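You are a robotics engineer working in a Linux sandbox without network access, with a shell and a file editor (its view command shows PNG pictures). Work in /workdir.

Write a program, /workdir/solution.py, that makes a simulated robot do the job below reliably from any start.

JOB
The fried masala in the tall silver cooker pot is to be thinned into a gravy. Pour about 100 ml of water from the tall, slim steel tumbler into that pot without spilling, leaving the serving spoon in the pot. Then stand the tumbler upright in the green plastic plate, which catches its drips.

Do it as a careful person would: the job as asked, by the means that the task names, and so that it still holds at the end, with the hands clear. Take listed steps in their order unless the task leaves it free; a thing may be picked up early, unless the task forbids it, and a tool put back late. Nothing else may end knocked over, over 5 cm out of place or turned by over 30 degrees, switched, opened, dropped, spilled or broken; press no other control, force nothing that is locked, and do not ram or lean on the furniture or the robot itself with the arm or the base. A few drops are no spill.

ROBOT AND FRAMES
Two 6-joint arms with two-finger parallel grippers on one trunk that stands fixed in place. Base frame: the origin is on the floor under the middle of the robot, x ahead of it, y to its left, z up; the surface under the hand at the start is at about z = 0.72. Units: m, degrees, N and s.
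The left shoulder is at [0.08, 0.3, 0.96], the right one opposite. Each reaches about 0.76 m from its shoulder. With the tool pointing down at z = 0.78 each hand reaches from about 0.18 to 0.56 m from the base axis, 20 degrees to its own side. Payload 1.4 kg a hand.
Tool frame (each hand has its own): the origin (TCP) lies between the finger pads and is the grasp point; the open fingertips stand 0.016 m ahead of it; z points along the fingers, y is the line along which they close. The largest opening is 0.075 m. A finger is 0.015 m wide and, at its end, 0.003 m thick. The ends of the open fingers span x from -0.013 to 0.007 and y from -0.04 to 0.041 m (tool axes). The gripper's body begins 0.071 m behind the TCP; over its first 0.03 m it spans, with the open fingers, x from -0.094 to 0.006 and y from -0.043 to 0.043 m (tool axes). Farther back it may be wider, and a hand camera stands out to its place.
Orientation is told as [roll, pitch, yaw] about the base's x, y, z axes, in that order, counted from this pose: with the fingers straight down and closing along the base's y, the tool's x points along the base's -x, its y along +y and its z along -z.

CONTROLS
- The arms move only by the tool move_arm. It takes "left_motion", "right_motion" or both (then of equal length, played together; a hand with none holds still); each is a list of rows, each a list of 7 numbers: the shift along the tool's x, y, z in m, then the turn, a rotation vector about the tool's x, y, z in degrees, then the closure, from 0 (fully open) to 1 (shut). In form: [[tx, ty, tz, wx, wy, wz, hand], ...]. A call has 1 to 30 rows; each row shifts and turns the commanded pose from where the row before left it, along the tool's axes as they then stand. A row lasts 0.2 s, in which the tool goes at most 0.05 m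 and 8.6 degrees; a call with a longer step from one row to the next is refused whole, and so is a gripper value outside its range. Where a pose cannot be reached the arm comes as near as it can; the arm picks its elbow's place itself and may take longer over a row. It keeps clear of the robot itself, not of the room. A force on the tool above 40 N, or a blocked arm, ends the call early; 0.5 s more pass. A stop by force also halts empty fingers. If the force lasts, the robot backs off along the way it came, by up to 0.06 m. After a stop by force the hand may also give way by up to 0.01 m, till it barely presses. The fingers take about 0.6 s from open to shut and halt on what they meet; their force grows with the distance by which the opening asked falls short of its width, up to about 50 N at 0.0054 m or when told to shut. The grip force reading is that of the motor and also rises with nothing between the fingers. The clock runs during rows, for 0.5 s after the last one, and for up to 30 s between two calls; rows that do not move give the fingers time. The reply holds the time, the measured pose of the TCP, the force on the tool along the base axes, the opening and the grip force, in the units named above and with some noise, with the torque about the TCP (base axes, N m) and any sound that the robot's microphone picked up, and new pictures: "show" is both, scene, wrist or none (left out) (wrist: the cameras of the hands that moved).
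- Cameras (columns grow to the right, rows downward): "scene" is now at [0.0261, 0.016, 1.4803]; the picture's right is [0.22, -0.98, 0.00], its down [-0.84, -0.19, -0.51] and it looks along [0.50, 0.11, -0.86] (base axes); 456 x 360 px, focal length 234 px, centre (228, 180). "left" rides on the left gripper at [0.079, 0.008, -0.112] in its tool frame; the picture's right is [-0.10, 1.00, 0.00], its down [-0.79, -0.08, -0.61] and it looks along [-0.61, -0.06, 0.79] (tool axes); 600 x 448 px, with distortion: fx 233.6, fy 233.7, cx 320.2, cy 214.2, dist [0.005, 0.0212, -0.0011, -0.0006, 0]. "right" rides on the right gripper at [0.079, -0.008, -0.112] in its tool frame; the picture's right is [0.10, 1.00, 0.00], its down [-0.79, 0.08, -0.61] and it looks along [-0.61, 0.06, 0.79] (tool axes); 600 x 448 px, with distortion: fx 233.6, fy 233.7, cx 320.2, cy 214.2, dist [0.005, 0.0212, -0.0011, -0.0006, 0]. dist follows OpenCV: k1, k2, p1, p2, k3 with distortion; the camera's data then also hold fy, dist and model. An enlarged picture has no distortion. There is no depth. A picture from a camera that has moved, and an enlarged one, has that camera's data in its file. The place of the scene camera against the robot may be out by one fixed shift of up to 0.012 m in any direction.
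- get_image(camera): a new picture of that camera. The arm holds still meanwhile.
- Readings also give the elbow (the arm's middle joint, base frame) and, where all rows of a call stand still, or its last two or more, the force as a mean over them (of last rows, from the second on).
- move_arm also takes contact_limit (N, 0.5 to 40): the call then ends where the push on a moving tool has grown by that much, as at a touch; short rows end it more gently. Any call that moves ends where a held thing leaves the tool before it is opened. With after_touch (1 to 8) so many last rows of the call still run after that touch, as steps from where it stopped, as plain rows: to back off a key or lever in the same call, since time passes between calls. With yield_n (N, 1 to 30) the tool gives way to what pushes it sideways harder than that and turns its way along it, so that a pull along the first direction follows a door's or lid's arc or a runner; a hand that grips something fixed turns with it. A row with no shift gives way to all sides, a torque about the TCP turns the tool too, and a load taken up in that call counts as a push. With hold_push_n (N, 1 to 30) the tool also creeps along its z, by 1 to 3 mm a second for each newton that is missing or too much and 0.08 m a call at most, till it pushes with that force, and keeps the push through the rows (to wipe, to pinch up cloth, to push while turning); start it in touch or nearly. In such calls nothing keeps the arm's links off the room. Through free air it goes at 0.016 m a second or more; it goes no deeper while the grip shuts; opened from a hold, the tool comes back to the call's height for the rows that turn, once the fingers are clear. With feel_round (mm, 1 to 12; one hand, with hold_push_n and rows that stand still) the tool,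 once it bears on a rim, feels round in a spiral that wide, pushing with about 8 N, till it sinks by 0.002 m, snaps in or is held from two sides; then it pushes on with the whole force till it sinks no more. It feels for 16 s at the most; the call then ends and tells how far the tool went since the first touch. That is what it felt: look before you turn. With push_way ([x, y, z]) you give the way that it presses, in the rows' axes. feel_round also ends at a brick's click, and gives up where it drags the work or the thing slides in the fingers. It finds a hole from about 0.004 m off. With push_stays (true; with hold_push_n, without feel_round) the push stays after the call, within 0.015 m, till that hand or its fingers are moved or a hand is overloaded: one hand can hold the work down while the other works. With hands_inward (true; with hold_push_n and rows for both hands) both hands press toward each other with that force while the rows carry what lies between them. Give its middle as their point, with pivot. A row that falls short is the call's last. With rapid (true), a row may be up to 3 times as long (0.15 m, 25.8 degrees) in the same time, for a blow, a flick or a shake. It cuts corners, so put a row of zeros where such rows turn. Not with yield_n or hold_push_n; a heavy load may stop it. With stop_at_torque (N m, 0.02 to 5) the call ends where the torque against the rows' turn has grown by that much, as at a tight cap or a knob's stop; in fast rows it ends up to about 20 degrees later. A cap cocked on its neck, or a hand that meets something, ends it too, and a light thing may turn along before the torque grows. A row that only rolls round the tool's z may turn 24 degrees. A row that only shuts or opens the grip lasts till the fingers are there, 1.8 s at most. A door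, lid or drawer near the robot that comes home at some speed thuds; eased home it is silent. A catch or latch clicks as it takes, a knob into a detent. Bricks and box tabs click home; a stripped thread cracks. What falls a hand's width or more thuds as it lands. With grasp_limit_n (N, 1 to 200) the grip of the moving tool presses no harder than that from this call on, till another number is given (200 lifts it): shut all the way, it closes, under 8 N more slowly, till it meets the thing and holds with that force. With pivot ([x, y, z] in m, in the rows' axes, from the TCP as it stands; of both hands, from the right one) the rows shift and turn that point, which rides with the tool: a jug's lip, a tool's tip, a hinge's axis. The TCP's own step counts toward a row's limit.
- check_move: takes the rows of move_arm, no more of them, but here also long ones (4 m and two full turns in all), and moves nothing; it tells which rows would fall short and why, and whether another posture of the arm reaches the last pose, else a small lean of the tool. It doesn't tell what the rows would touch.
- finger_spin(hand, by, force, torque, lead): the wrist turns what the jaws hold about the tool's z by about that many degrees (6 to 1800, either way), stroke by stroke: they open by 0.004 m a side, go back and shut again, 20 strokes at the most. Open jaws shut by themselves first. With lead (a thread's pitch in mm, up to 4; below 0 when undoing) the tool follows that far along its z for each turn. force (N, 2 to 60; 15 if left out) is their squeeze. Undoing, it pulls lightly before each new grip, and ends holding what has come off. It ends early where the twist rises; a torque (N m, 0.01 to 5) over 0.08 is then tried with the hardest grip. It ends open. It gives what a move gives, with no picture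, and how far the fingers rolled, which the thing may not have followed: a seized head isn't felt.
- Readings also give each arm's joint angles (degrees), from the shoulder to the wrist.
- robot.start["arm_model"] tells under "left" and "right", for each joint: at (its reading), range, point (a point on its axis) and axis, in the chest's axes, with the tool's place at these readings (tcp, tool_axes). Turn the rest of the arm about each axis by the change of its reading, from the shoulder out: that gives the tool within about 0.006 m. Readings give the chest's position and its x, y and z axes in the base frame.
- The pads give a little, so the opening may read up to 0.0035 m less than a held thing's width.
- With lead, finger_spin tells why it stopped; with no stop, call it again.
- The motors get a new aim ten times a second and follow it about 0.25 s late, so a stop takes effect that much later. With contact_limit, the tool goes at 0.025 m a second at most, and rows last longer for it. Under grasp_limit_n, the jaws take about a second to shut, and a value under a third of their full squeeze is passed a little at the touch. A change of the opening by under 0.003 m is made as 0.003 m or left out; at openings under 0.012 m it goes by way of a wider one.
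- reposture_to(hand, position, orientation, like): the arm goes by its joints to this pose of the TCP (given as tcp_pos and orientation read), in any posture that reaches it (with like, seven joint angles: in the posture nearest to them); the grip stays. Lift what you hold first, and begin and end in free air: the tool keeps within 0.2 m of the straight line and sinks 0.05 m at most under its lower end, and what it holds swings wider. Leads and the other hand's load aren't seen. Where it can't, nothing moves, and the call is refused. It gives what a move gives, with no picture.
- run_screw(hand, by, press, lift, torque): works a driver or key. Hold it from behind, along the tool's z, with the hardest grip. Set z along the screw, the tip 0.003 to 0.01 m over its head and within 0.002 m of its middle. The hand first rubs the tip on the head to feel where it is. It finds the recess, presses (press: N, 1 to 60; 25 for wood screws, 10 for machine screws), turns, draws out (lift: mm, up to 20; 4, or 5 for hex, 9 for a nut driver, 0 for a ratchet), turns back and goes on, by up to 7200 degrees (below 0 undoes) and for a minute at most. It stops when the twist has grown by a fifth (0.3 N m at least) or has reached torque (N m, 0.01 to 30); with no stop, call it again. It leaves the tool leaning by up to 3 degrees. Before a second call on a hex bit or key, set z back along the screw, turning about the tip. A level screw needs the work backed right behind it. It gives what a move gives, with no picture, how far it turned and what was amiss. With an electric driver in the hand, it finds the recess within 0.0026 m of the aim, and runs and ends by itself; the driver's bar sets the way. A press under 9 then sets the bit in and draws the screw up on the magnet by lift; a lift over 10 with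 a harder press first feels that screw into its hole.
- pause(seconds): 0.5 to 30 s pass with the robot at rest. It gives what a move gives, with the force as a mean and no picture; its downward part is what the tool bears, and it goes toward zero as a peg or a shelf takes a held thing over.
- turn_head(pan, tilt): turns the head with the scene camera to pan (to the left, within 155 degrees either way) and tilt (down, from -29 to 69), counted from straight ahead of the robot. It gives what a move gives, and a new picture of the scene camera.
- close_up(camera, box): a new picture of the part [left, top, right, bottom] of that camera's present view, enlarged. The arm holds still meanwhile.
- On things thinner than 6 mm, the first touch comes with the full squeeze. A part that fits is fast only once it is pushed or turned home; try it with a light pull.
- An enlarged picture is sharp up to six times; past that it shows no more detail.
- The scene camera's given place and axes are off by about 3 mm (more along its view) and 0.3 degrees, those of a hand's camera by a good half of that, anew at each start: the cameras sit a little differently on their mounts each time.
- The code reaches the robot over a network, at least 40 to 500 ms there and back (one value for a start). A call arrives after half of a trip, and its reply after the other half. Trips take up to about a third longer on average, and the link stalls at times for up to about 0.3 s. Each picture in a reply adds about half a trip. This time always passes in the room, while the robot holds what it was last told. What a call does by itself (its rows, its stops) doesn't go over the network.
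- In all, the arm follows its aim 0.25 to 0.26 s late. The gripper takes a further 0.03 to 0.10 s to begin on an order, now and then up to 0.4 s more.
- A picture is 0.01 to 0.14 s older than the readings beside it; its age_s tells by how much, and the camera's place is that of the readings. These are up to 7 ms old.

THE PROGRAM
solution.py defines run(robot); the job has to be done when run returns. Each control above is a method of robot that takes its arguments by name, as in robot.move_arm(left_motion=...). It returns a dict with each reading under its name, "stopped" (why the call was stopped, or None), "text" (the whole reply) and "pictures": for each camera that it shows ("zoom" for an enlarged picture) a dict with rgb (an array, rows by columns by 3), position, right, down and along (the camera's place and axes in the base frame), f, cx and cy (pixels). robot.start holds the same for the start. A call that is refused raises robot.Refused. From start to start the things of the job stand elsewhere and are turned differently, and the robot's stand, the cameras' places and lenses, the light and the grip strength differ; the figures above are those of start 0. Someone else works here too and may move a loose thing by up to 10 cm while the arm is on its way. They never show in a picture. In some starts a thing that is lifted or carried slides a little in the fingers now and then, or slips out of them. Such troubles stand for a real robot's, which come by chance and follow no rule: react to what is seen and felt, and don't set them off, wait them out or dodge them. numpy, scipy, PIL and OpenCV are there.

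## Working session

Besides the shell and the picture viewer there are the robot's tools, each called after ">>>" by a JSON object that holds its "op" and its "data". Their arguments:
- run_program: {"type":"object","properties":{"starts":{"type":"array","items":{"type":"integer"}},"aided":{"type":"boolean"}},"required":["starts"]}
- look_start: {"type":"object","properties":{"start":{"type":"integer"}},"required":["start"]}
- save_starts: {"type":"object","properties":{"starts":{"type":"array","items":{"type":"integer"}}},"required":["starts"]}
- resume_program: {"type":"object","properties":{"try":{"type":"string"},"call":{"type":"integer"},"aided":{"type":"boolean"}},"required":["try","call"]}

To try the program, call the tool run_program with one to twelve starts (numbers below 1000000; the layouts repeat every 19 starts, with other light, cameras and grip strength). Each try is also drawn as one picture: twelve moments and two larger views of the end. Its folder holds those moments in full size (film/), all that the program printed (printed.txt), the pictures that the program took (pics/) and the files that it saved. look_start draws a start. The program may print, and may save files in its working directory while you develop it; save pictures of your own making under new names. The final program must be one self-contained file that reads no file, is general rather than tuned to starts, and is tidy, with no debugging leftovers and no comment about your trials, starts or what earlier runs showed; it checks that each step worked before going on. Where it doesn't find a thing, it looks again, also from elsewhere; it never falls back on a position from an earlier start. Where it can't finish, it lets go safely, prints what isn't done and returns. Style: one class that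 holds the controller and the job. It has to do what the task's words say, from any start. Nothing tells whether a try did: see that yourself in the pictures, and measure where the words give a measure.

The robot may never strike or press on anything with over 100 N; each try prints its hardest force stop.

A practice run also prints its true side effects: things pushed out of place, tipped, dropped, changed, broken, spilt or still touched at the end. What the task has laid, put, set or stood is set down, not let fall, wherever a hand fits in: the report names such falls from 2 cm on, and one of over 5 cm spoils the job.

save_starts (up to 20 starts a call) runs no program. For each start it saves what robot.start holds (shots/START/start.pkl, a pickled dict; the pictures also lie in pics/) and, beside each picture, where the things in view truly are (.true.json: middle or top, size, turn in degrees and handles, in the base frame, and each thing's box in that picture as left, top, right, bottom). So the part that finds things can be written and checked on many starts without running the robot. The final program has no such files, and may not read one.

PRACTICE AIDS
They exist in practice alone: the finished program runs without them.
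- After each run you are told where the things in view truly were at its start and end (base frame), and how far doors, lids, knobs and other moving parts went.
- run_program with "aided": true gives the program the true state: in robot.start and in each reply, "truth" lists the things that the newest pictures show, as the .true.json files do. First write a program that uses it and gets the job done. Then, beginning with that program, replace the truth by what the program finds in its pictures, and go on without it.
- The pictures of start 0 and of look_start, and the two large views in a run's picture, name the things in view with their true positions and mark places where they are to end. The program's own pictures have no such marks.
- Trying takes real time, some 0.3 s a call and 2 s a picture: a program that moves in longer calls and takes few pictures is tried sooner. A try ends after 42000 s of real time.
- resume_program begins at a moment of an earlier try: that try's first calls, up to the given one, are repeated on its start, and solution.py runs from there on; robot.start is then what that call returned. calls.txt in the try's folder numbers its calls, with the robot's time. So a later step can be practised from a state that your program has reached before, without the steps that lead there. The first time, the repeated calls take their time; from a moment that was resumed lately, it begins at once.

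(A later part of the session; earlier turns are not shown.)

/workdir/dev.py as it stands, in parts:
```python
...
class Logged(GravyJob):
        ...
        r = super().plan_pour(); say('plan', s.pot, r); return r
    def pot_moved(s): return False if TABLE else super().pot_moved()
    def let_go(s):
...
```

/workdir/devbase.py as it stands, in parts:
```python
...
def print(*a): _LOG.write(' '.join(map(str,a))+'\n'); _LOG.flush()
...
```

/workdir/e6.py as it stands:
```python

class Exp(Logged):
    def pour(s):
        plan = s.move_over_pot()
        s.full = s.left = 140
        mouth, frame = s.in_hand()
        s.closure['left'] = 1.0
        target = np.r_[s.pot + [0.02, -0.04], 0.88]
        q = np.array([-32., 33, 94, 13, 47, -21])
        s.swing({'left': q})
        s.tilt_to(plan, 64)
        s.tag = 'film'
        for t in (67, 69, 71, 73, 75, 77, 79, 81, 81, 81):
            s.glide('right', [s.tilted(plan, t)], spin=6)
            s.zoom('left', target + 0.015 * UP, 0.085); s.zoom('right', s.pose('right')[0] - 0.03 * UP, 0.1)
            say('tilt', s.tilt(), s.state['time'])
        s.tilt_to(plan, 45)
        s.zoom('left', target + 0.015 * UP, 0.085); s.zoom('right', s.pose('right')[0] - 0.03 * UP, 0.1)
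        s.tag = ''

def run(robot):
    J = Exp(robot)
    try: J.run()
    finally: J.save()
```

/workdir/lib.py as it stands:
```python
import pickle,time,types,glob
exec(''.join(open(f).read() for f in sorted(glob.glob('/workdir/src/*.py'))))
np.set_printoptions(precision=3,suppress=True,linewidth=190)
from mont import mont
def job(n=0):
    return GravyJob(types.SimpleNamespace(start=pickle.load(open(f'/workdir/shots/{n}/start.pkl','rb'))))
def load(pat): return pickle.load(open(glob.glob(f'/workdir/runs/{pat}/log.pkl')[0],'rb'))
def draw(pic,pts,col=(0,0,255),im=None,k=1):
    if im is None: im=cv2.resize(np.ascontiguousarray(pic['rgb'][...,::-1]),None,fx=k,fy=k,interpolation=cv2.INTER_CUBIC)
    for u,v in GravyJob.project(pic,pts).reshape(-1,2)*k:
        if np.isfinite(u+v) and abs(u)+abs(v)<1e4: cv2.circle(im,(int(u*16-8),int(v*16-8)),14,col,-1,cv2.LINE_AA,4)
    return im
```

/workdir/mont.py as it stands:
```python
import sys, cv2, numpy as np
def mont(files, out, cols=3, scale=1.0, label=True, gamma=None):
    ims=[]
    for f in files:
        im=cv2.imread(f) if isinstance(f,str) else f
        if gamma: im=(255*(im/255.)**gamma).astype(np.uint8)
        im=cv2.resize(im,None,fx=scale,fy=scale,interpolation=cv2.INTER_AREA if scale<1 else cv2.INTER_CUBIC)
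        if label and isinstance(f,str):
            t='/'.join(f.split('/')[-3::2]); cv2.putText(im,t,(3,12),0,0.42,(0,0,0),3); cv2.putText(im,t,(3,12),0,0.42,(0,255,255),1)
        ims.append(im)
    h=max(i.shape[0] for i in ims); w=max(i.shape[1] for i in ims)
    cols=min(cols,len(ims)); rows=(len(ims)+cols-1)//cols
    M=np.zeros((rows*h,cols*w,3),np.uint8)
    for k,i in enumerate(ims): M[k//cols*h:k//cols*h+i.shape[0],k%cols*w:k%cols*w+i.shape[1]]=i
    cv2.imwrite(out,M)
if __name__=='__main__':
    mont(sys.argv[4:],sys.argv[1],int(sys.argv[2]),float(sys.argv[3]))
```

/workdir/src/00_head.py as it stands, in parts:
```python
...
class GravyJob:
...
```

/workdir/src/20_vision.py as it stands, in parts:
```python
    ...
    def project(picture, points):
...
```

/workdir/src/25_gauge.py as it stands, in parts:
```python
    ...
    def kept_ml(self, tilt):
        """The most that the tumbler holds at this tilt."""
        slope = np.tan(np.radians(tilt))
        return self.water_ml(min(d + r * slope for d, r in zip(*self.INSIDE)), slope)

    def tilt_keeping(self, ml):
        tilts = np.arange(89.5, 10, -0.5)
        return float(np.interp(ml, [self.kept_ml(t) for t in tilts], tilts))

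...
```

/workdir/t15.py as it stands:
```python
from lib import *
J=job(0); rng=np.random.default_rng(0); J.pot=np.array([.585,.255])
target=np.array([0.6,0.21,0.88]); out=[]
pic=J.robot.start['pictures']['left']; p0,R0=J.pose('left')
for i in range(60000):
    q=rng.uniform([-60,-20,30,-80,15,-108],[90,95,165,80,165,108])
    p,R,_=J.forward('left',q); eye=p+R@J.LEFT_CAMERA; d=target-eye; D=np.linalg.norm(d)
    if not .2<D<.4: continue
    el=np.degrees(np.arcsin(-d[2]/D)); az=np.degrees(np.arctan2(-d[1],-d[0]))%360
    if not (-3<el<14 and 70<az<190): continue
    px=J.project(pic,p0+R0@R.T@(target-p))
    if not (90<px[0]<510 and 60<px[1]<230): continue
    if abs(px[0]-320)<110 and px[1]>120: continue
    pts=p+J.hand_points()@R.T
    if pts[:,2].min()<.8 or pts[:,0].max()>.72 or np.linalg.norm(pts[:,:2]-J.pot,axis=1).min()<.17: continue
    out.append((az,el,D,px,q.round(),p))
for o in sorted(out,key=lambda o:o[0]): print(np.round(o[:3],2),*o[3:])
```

View /workdir/pics/a.png

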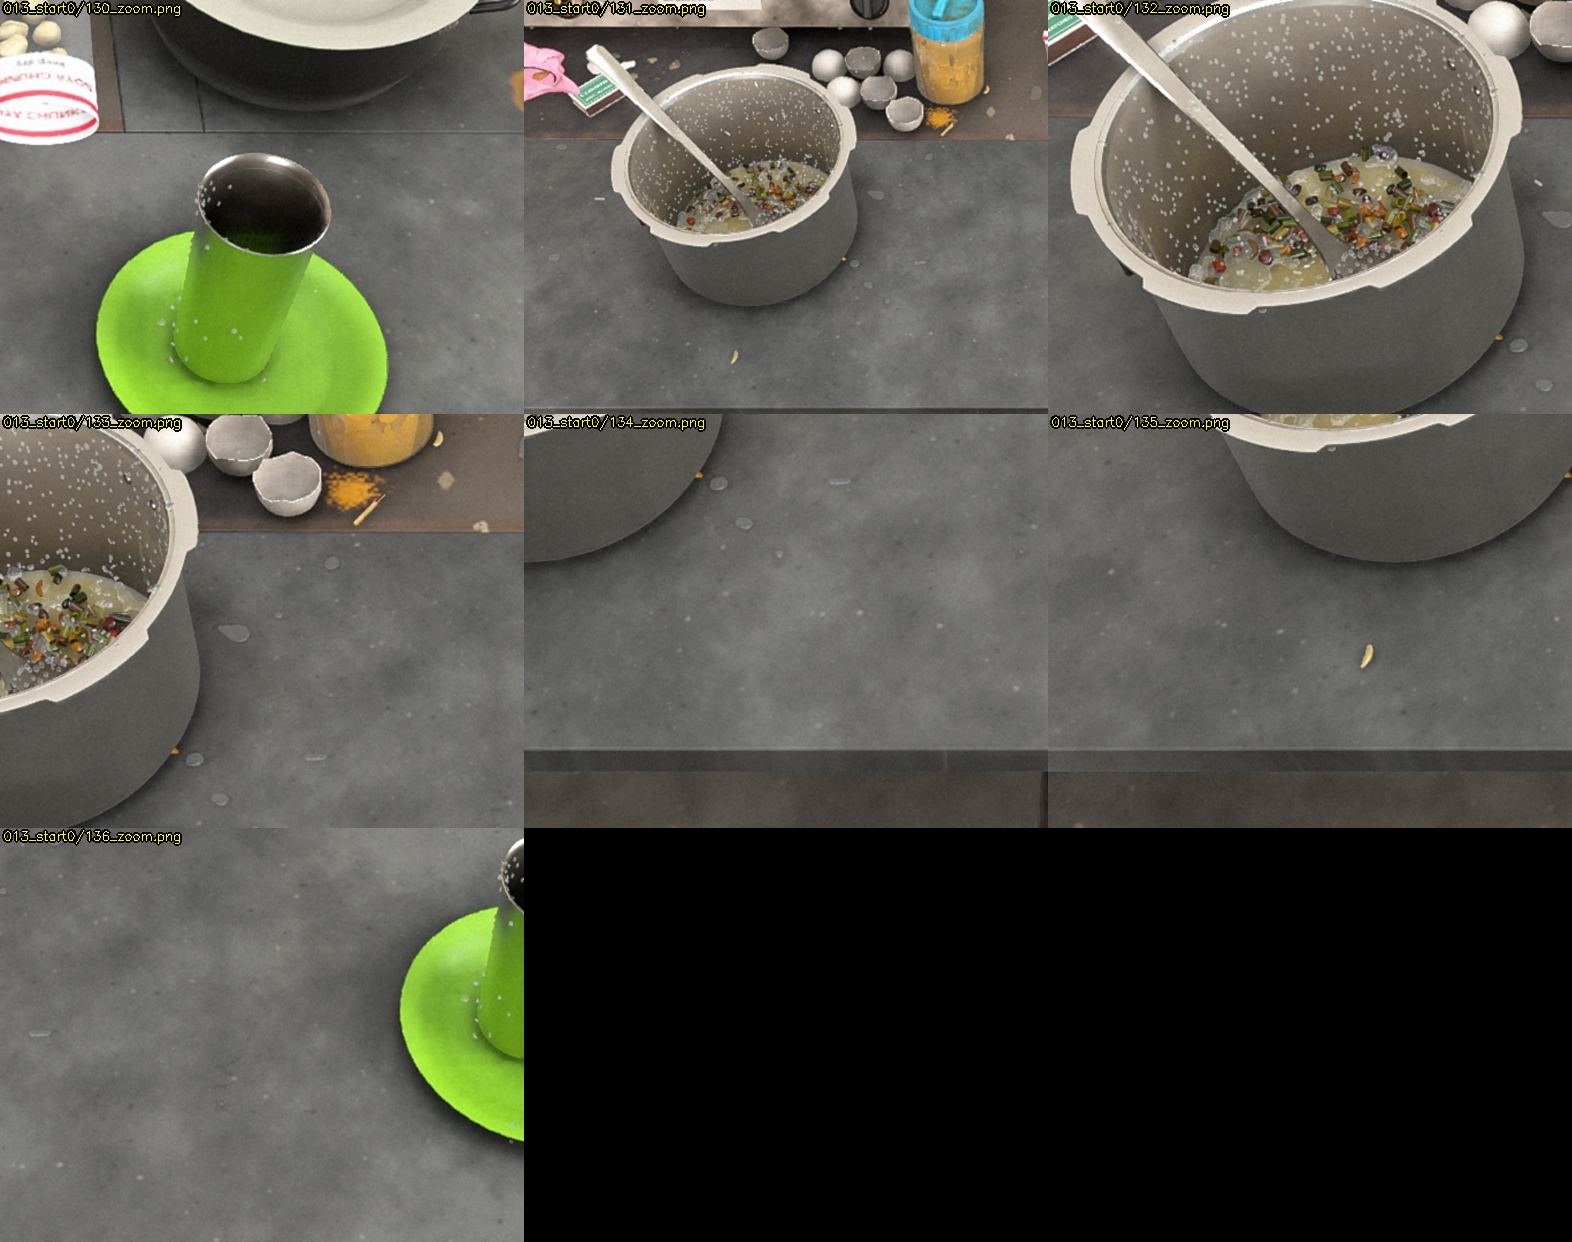

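```bash
cd /workdir; cat > solution.py <<'E'
def run(robot):
    for k in range(3):
        robot.close_up(camera='scene', box=[120,150,196,210])
    for k in range(3):
        robot.pause(seconds=20)
        robot.close_up(camera='scene', box=[120,150,196,210])
E
```

```text
(no output)
```

>>> {"op": "resume_program", "data": {"try": "010_start0", "call": 104}}

```text
start 0: the simulator could not run this start; take another
```

```bash
cd /workdir; ls runs | tail -5; python3 - <<'E'
from lib import *
ims=[]
for r in ['010_start0','009_start0','010_start5','009_start2']:
    L=load(r); row=[]
    pots=[e for e in L if e['via'][1]=='search' and e['cam']=='scene']
    t0=[e['read']['time'] for e in L if e['tag']=='g'][2]
    for e in L:
        if e['cam']=='scene' and e['read']['time']>t0-15:
            p=list(e['pics'].values())[0]; c=np.r_[{'0':[.58,.25],'5':[.58,.2],'2':[.58,.2]}[r[-1]],.82]
            u,v=GravyJob.project(p,c); h=p['f']*.14/.85
            if 0<u<456 and 0<v<360:
                M=np.array([[200/h,0,200-u*200/h],[0,200/h,200-v*200/h]])
                im=cv2.warpAffine(np.ascontiguousarray(p['rgb'][...,::-1]),M,(400,400),flags=cv2.INTER_CUBIC)
                cv2.putText(im,f"{r} {e['read']['time']}",(3,14),0,.5,(0,255,255),1); row.append(im)
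    print(r,len(row)); ims+=(row[-4:]+[0*row[0]]*4)[:4]
mont(ims,'pics/a.png',4,1.0)
E
```

```text
010_start5
011_start0
012_start0
013_start0
014_start0
010_start0 4
009_start0 2
010_start5 4
009_start2 2
```

View /workdir/pics/a.png

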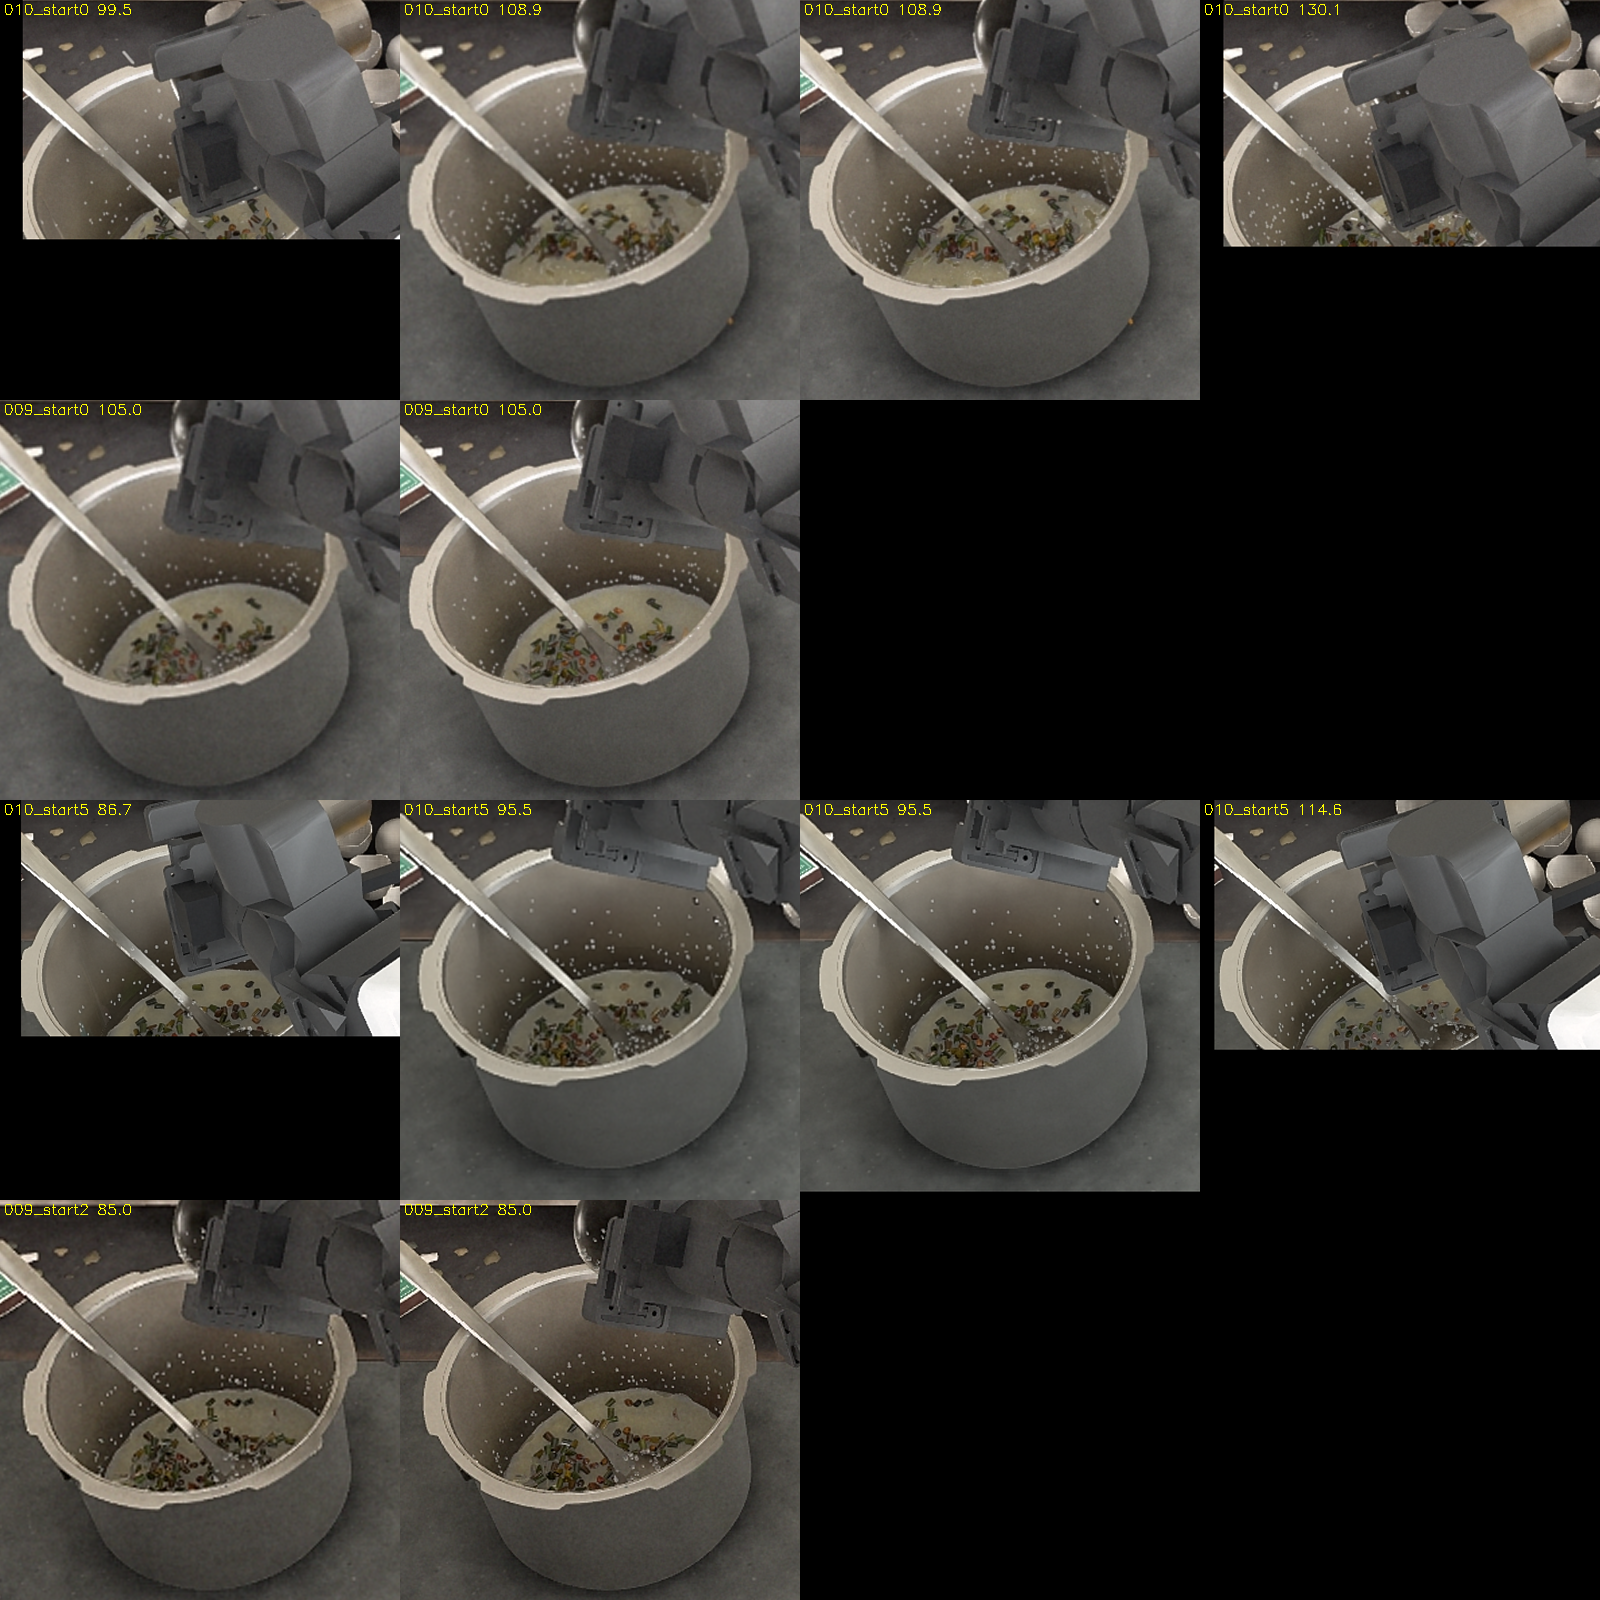

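```bash
cd /workdir; for d in runs/00[5-9]* runs/01*; do echo "$d $(stat -c '%w | %y' $d | sed 's/\.[0-9]* +0000//g') first=$(ls -tr --time-style=+%d_%H:%M:%S -l $d/pics 2>/dev/null | sed -n 2p | awk '{print $6}') last=$(ls -t --time-style=+%d_%H:%M:%S -l $d/pics 2>/dev/null| sed -n 2p | awk '{print $6}') $(tail -1 $d/calls.txt 2>/dev/null)"; done | grep -v -E '00[56]_start(1?[1-8])' ; ls -la runs/014_start0; nproc; stat -c '%n %y' e6.py t15.py dev.py
```

```text
runs/005_start0 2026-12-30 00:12:11 | 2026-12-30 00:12:27 first=01_00:00:00 last=01_00:00:00 7 8.7 s close_up
runs/005_start9 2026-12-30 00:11:56 | 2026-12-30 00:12:12 first=01_00:00:00 last=01_00:00:00 7 6.9 s close_up
runs/007_start0 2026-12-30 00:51:08 | 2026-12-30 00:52:29 first=01_00:00:00 last=01_00:00:00 30 48.5 s close_up
runs/007_start3 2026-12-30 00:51:11 | 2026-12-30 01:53:58 first=01_00:00:00 last=01_00:00:00 81 139.9 s close_up
runs/008_start1 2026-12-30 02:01:45 | 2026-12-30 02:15:48 first=01_00:00:00 last=01_00:00:00 105 160.8 s get_image
runs/008_start2 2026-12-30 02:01:44 | 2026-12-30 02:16:10 first=01_00:00:00 last=01_00:00:00 103 173.9 s close_up
runs/008_start4 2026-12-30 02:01:44 | 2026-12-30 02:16:50 first=01_00:00:00 last=01_00:00:00 99 185.1 s get_image
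runs/009_start0 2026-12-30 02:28:37 | 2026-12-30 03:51:40 first=01_00:00:00 last=01_00:00:00 97 184.2 s close_up
runs/009_start1 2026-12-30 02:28:37 | 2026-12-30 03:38:18 first=01_00:00:00 last=01_00:00:00 98 140.1 s close_up
runs/009_start2 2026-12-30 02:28:37 | 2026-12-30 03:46:37 first=01_00:00:00 last=01_00:00:00 101 157.6 s close_up
runs/010_start0 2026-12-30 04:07:14 | 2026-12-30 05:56:55 first=01_00:00:00 last=01_00:00:00 104 193.6 s close_up
runs/010_start5 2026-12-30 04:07:14 | 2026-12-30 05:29:07 first=01_00:00:00 last=01_00:00:00 99 167.8 s close_up
runs/011_start0 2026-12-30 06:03:03 | 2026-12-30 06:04:32 first=01_00:00:00 last=01_00:00:00 36 58.2 s close_up
runs/012_start0 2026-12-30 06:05:11 | 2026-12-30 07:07:42 first=01_00:00:00 last=01_00:00:00 99 150.7 s close_up
runs/013_start0 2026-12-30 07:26:56 | 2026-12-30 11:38:21 first=01_00:00:00 last=01_00:00:00 110 197.7 s close_up
runs/014_start0 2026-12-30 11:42:17 | 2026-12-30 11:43:48 first=01_00:00:00 last=01_00:00:00 
total 20
drwxr-xr-x  4 agent agent 4096 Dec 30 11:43 .
drwxr-xr-x 38 agent agent 4096 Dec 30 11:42 ..
drwxr-xr-x  2 agent agent 4096 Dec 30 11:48 .link
drwxr-xr-x  2 agent agent 4096 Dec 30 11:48 pics
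-rw-r--r--  1 agent agent    0 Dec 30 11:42 printed.txt
-rw-r--r--  1 agent agent  218 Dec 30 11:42 solution.py
2
e6.py 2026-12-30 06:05:00.432244915 +0000
t15.py 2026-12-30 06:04:43.982838213 +0000
dev.py 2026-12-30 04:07:01.227142703 +0000
```

```bash
cd /workdir; python3 - <<'E'
from lib import *
import re
J=job(0)
for r in ['007_start3','009_start0','009_start1','009_start2','010_start0','010_start5','012_start0']:
    L=load(r); last=None; print(r)
    for e in L:
        for t in e.get('truth') or []:
            if t['name']=='steel serving spoon':
                k=(t['centre'],t['yaw'],t.get('tilt'),t.get('size'),t.get('foot_top_z'))
                if k!=last: print('   ',e['read']['time'],k); last=k
    txt=open(f'runs/{r}/dev.txt').read() if r>'008' else ''
    for m in re.finditer(r'tip goal (\S+) reached (\S+)\n(?:.*rim.*\n)*water (\S+)',txt):
        g,re_,w=map(float,m.groups()); print('  reached',re_,'left',w,'cling',round(re_-J.tilt_keeping(w),2))
print([(t,round(J.kept_ml(t),1)) for t in range(60,88,2)])
E
grep glide runs/012_start0/dev.txt | sed -n 9,22p | cut -c1-150; cat runs/009_start1/calls.txt | tr '\n' ';'
```

```text
007_start3
    18.7 ([0.597, 0.232, 0.812], 61.0, 21, [0.295, 0.055, 0.094], [0.714, 0.91])
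    67.7 ([0.597, 0.23, 0.812], 62.0, 20, [0.295, 0.055, 0.094], [0.717, 0.908])
009_start0
    6.6 ([0.597, 0.282, 0.812], 61.0, 21, [0.295, 0.055, 0.094], [0.714, 0.91])
    105.0 ([0.594, 0.283, 0.813], 58.0, 19, [0.295, 0.055, 0.094], [0.719, 0.908])
    181.5 ([0.594, 0.283, 0.813], 58.0, 20, [0.295, 0.055, 0.094], [0.719, 0.908])
  reached 76.11 left 61.1 cling 2.08
  reached 79.65 left 37.8 cling 1.78
009_start1
    11.7 ([0.597, 0.182, 0.812], 61.0, 21, [0.295, 0.055, 0.094], [0.714, 0.91])
    79.5 ([0.596, 0.181, 0.812], 62.0, 20, [0.295, 0.055, 0.094], [0.717, 0.908])
  reached 74.96 left 71.7 cling 2.56
  reached 78.77 left 44.7 cling 2.09
009_start2
    12.7 ([0.597, 0.232, 0.812], 61.0, 21, [0.295, 0.055, 0.094], [0.714, 0.91])
    85.0 ([0.593, 0.233, 0.813], 60.0, 20, [0.295, 0.055, 0.094], [0.717, 0.909])
  reached 77.34 left 63.4 cling 3.67
  reached 82.49 left 29.4 cling 3.09
010_start0
    6.6 ([0.597, 0.282, 0.812], 61.0, 21, [0.295, 0.055, 0.094], [0.714, 0.91])
    162.3 ([0.594, 0.283, 0.813], 59.0, 20, [0.295, 0.055, 0.094], [0.717, 0.908])
    191.1 ([0.592, 0.284, 0.813], 58.0, 20, [0.295, 0.055, 0.094], [0.718, 0.907])
    191.1 ([0.592, 0.284, 0.813], 58.0, 20, [0.295, 0.055, 0.094], [0.718, 0.908])
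  reached 76.09 left 67.9 cling 3.11
  reached 80.82 left 33.0 cling 2.09
010_start5
    14.7 ([0.597, 0.232, 0.812], 61.0, 21, [0.295, 0.055, 0.094], [0.714, 0.91])
    86.7 ([0.597, 0.23, 0.813], 62.0, 20, [0.295, 0.055, 0.094], [0.719, 0.907])
    114.6 ([0.6, 0.228, 0.812], 63.0, 20, [0.295, 0.055, 0.094], [0.717, 0.908])
    134.4 ([0.6, 0.228, 0.812], 63.0, 20, [0.295, 0.055, 0.094], [0.718, 0.907])
    134.4 ([0.6, 0.228, 0.812], 63.0, 20, [0.295, 0.055, 0.094], [0.717, 0.907])
  reached 76.89 left 60.4 cling 2.75
  reached 81.51 left 30.1 cling 2.24
012_start0
    6.6 ([0.597, 0.282, 0.812], 61.0, 21, [0.295, 0.055, 0.094], [0.714, 0.91])
    68.6 ([0.596, 0.282, 0.815], 61.0, 19, [0.295, 0.055, 0.094], [0.721, 0.908])
    68.6 ([0.595, 0.282, 0.814], 59.0, 19, [0.295, 0.055, 0.094], [0.72, 0.907])
    71.6 ([0.595, 0.282, 0.813], 59.0, 20, [0.295, 0.055, 0.094], [0.718, 0.907])
    74.5 ([0.595, 0.282, 0.813], 59.0, 20, [0.295, 0.055, 0.094], [0.719, 0.907])
    77.4 ([0.595, 0.282, 0.813], 59.0, 20, [0.295, 0.055, 0.094], [0.718, 0.907])
    80.3 ([0.595, 0.282, 0.813], 59.0, 20, [0.295, 0.055, 0.094], [0.719, 0.907])
    86.2 ([0.595, 0.282, 0.813], 59.0, 20, [0.295, 0.055, 0.094], [0.718, 0.907])
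    86.2 ([0.595, 0.282, 0.813], 59.0, 20, [0.295, 0.055, 0.094], [0.719, 0.907])
[(60, np.float64(152.1)), (62, np.float64(140.9)), (64, np.float64(128.6)), (66, np.float64(115.4)), (68, np.float64(101.7)), (70, np.float64(87.9)), (72, np.float64(74.4)), (74, np.float64(61.3)), (76, np.float64(48.8)), (78, np.float64(37.1)), (80, np.float64(26.3)), (82, np.float64(17.5)), (84, np.float64(10.0)), (86, np.float64(4.1))]
  glide t=66.9 p=[0.6283 0.1747 0.9321] err=[-0.3 -4.2 -0.4] rot=[-0.3  0.8 -0.7] dq=[-0.15 -0.71  0.73  0.9   0.4   0.42] q=[ 44.  71.  39.  -2.  96.
  glide t=68.6 p=[0.6281 0.1758 0.9278] err=[-0.2 -3.3  0.5] rot=[-0.5  0.6 -0.6] dq=[-0.08 -0.51  0.32  1.06  0.51  0.29] q=[ 45.  71.  40.  -4.  97.
  glide t=71.6 p=[0.6282 0.1774 0.9308] err=[ 0.1 -1.9  4.7] rot=[ 0.3  0.6 -0.4] dq=[-0.11 -0.61 -0.11  1.04  0.02  0.64] q=[ 45.  71.  41.  -5.  98.
  glide t=74.5 p=[0.6272 0.1774 0.9262] err=[-0.6 -2.1  1.4] rot=[ 0.1  0.5 -0.3] dq=[-0.03 -0.67  0.74  0.33  0.06  0.41] q=[ 45.  71.  42.  -8.  98.
  glide t=77.4 p=[0.6276 0.1769 0.926 ] err=[ 0.2 -2.9  2.5] rot=[ 0.1  0.6 -0.4] dq=[-0.15 -0.79  0.65  0.53  0.11  0.49] q=[ 45.  71.  43.  -9.  99.
  glide t=80.3 p=[0.6278 0.1779 0.9273] err=[ 0.8 -2.2  5.1] rot=[ 0.2 -0.  -0.3] dq=[-0.17 -0.74  0.43  0.22  0.09  0.18] q=[ 46.  72.  43. -10. 100.
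  glide t=83.2 p=[0.6278 0.1782 0.9319] err=[ 1.3 -2.3  9.8] rot=[ 0.9 -0.3 -0.3] dq=[-0.18 -1.02  0.52 -0.36  0.08  0.38] q=[ 46.  72.  44. -12. 101.
  glide t=86.2 p=[0.6274 0.179  0.9345] err=[ 1.5 -2.  12.6] rot=[ 0.8 -0.5 -0.4] dq=[-0.2  -1.04  0.14  0.09  0.19  0.2 ] q=[ 46.  72.  44. -13. 102.
  glide t=89.1 p=[0.6268 0.1797 0.9357] err=[ 1.5 -1.8 13.3] rot=[ 0.8 -0.7 -0.5] dq=[-0.11 -1.12  0.13 -0.15  0.32  0.03] q=[ 46.  72.  44. -14. 102.
  glide t=91.8 p=[0.6266 0.1799 0.9349] err=[ 1.3 -1.6 12.5] rot=[ 0.7 -0.8 -0.5] dq=[-0.11 -1.02  0.13 -0.15  0.42  0.03] q=[ 46.  72.  44. -14. 102.
  glide t=94.5 p=[0.6265 0.18   0.9346] err=[ 1.2 -1.5 12.2] rot=[ 0.6 -0.7 -0.5] dq=[-0.11 -1.02  0.13 -0.15  0.42  0.03] q=[ 46.  72.  44. -14. 102.
  glide t=100.3 p=[0.6162 0.1671 0.9564] err=[3.5 1.  8.8] rot=[ 0.6 -1.6 -0.6] dq=[ 0.09  0.11 -0.71 -0.93  0.87 -0.34] q=[ 42.  63.  46.   0.  88. -
  glide t=108.8 p=[0.5739 0.1293 0.9827] err=[3.6 1.1 7.7] rot=[ 0.3 -1.  -0.5] dq=[ 0.1   0.01 -1.01  0.02  0.69 -0.12] q=[ 35.  48.  64.  -2.  66. -
  glide t=116.6 p=[ 0.5437 -0.194   0.8361] err=[ 3.  -1.4  6.5] rot=[-0.3 -0.7 -0.3] dq=[-0.03 -0.82 -0.34  0.5   0.46 -0.31] q=[ 14.  34. 133. -59. 
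1 1.4 s move_arm;2 4.4 s move_arm;3 5.5 s turn_head;4 5.6 s close_up;5 5.9 s close_up;6 6.1 s close_up;7 6.3 s close_up;8 6.4 s close_up;9 7.0 s close_up;10 11.7 s move_arm;11 11.7 s close_up;12 11.9 s close_up;13 12.0 s close_up;14 12.1 s close_up;15 12.2 s close_up;16 14.4 s move_arm;17 15.4 s move_arm;18 16.4 s move_arm;19 16.4 s close_up;20 19.1 s move_arm;21 20.1 s move_arm;22 20.1 s close_up;23 22.6 s move_arm;24 22.7 s close_up;25 25.3 s move_arm;26 26.3 s move_arm;27 27.3 s move_arm;28 27.3 s close_up;29 30.4 s move_arm;30 31.6 s move_arm;31 33.4 s move_arm;32 33.4 s close_up;33 36.9 s move_arm;34 36.9 s close_up;35 37.1 s close_up;36 40.5 s move_arm;37 43.7 s move_arm;38 43.8 s close_up;39 43.9 s close_up;40 48.7 s move_arm;41 50.3 s pause;42 50.3 s close_up;43 51.0 s close_up;44 53.2 s move_arm;45 54.8 s pause;46 54.9 s close_up;47 55.6 s close_up;48 56.9 s close_up;49 58.0 s close_up;50 58.1 s close_up;51 60.2 s move_arm;52 66.8 s move_arm;53 67.7 s move_arm;54 68.7 s move_arm;55 73.3 s pause;56 76.8 s move_arm;57 77.9 s move_arm;58 79.5 s pause;59 79.6 s close_up;60 80.3 s close_up;61 81.6 s close_up;62 82.7 s close_up;63 82.8 s close_up;64 86.1 s move_arm;65 89.6 s move_arm;66 90.6 s move_arm;67 95.2 s pause;68 99.1 s move_arm;69 100.1 s move_arm;70 101.6 s pause;71 101.7 s close_up;72 102.3 s close_up;73 108.2 s move_arm;74 111.5 s move_arm;75 111.5 s close_up;76 111.6 s close_up;77 117.7 s move_arm;78 118.7 s move_arm;79 118.7 s close_up;80 119.9 s close_up;81 120.0 s close_up;82 121.8 s move_arm;83 122.8 s move_arm;84 123.8 s move_arm;85 124.8 s move_arm;86 125.8 s move_arm;87 126.8 s move_arm;88 127.8 s move_arm;89 128.8 s move_arm;90 129.8 s move_arm;91 130.9 s move_arm;92 132.5 s move_arm;93 136.9 s move_arm;94 139.7 s move_arm;95 139.7 s close_up;96 139.8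 s close_up;97 140.0 s close_up;98 140.1 s close_up;
```

```bash
cd /workdir; python3 - <<'E'
from lib import *
ims=[]
def top(p,c,z,label,mark=None):
    g=np.linspace(0.13,-0.13,400); X,Y=np.meshgrid(g,g,indexing='ij')
    uv=GravyJob.project(p,np.stack([c[0]+X,c[1]+Y,0*X+z],-1)).astype(np.float32)-.5
    im=cv2.remap(np.ascontiguousarray(p['rgb'][...,::-1]),uv[...,0],uv[...,1],cv2.INTER_CUBIC)
    k=400/.26; cv2.circle(im,(200,200),int(.1*k),(0,255,255),1); cv2.drawMarker(im,(200,200),(0,255,255),0,10)
    if mark is not None: cv2.circle(im,(int(200-mark[1]*k),int(200-mark[0]*k)),4,(0,0,255),-1)
    cv2.putText(im,label,(3,14),0,.5,(0,255,255),1); return im
for r,c,m in [('010_start0',(.58,.25),(-.003,-.034)),('010_start5',(.58,.2),(.008,-.024))]:
    L=load(r)
    ims.append(top(L[2]['pics']['zoom'],c,.728,r+' before',m))
    for e in L:
        if e['tag']=='peek' and e['cam']=='left': ims.append(top(e['pics']['left'],c,.728,r+' left',m))
    ims.append(top([e for e in L if e['cam']=='scene' and 'pot_moved' in e['via']+['pot_moved']*(e['via'][2]=='find')][-5]['pics']['zoom'],c,.728,r+' after',m))
mont(ims,'pics/a.png',4,1.0,gamma=.8)
E
```

```text
Traceback (most recent call last):
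  File "<stdin>", line 15, in <module>
IndexError: list index out of range
```

View /workdir/pics/a.png

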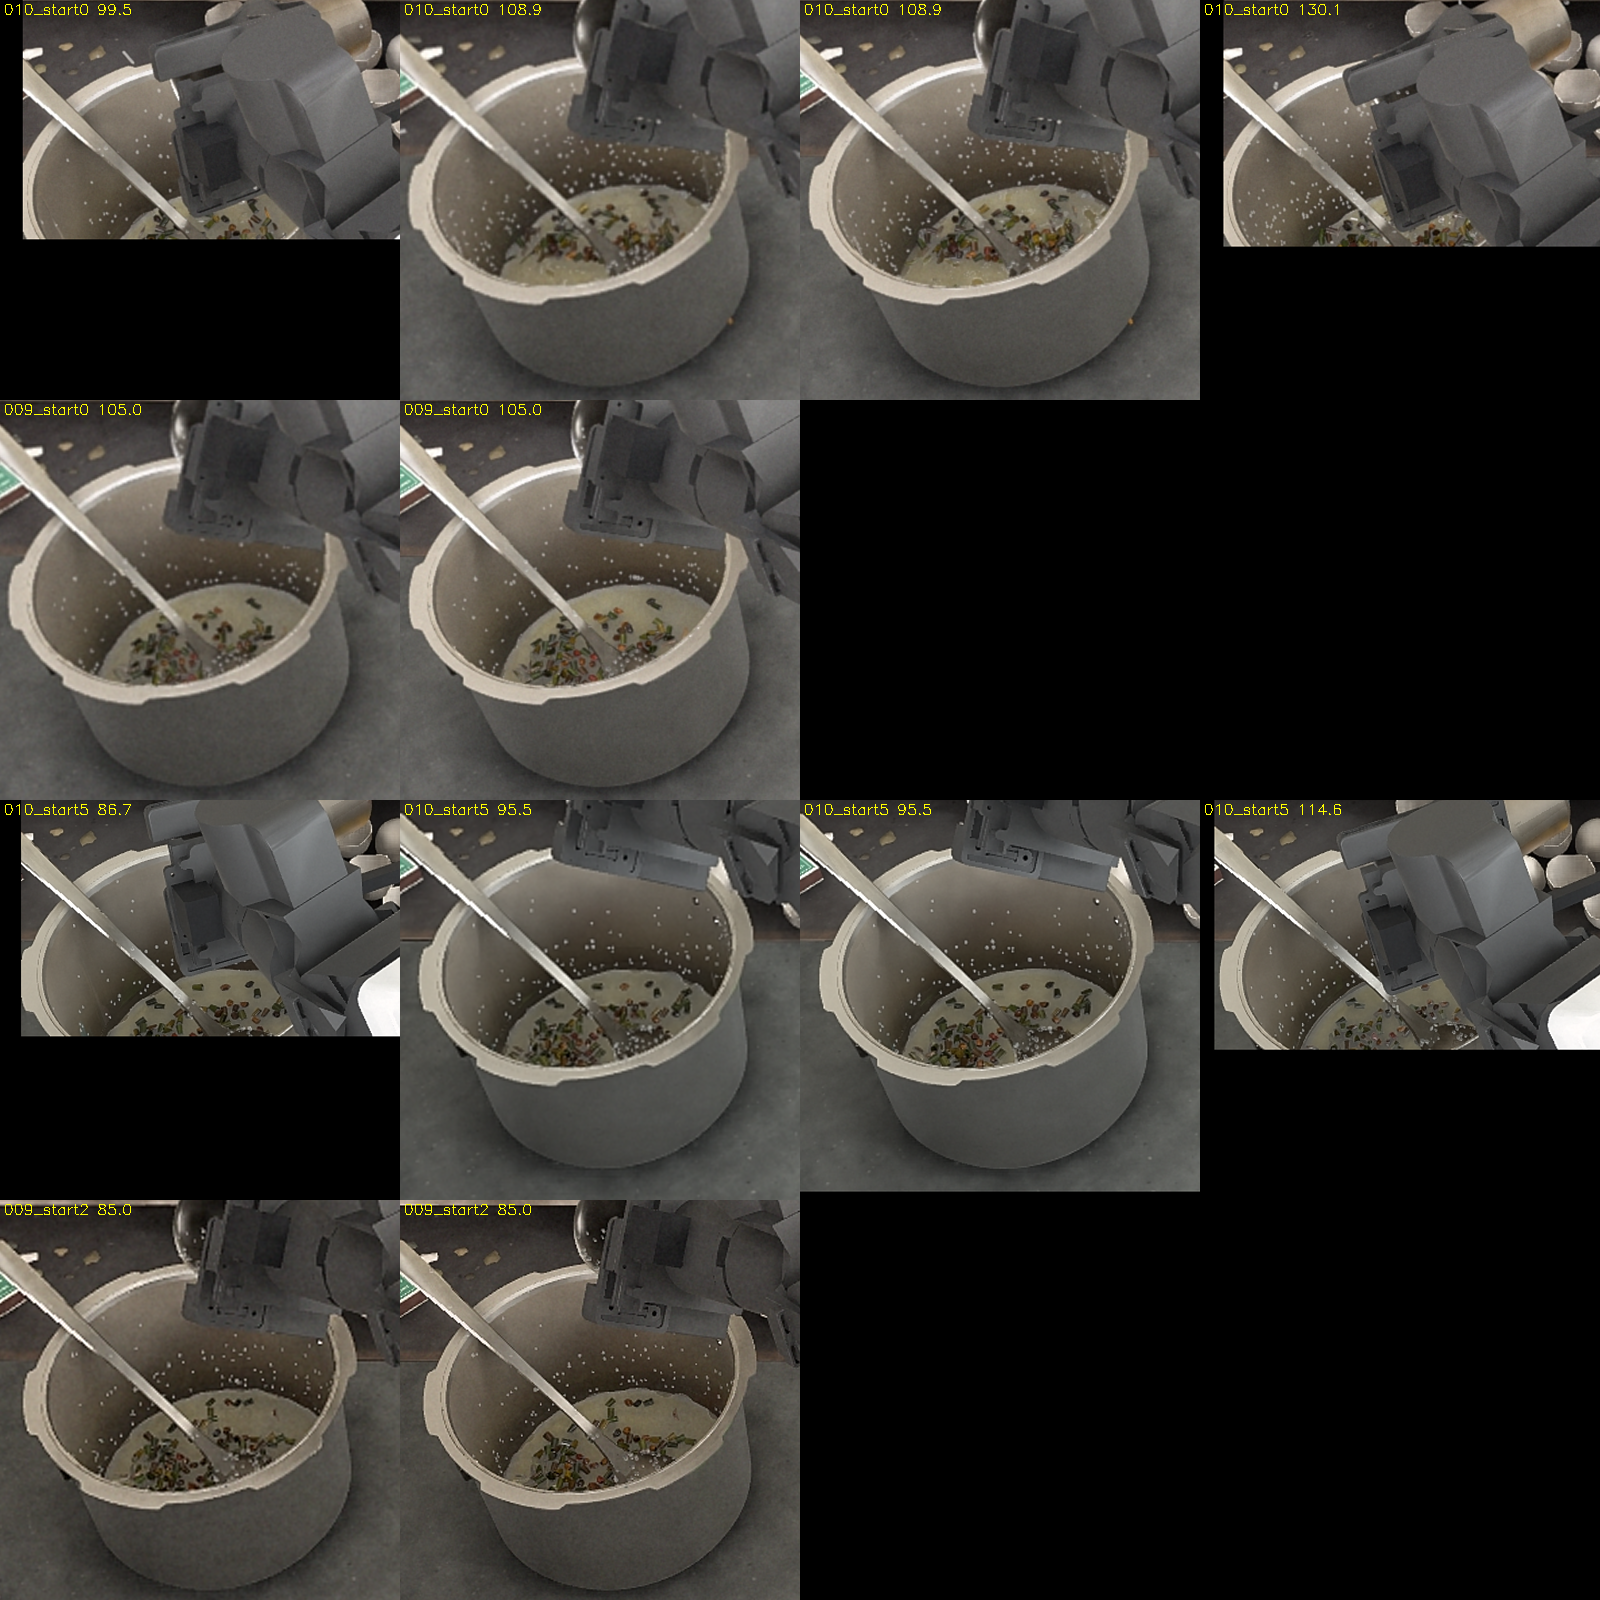

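```bash
cd /workdir; cat > t16.py <<'E'
from lib import *
ims=[]
def top(p,c,z,label,mark=None):
    g=np.linspace(0.13,-0.13,400); X,Y=np.meshgrid(g,g,indexing='ij')
    uv=GravyJob.project(p,np.stack([c[0]+X,c[1]+Y,0*X+z],-1)).astype(np.float32)-.5
    im=cv2.remap(np.ascontiguousarray(p['rgb'][...,::-1]),uv[...,0],uv[...,1],cv2.INTER_CUBIC)
    k=400/.26; cv2.circle(im,(200,200),int(.1*k),(0,255,255),1); cv2.drawMarker(im,(200,200),(0,255,255),0,10)
    if mark is not None: cv2.circle(im,(int(200-mark[1]*k),int(200-mark[0]*k)),4,(0,0,255),-1)
    cv2.putText(im,label,(3,14),0,.5,(0,255,255),1); return im
for r,c,m in [('010_start0',(.58,.25),(-.003,-.034)),('010_start5',(.58,.2),(.008,-.024))]:
    L=load(r)
    ims.append(top(L[2]['pics']['zoom'],c,.728,r+' before',m))
    for e in L:
        if e['tag']=='peek' and e['cam']=='left': ims.append(top(e['pics']['left'],c,.728,r+' left',m))
mont(ims,'pics/c.png',3,1.2,gamma=.8)
E
python3 t16.py
```

```text
(no output)
```

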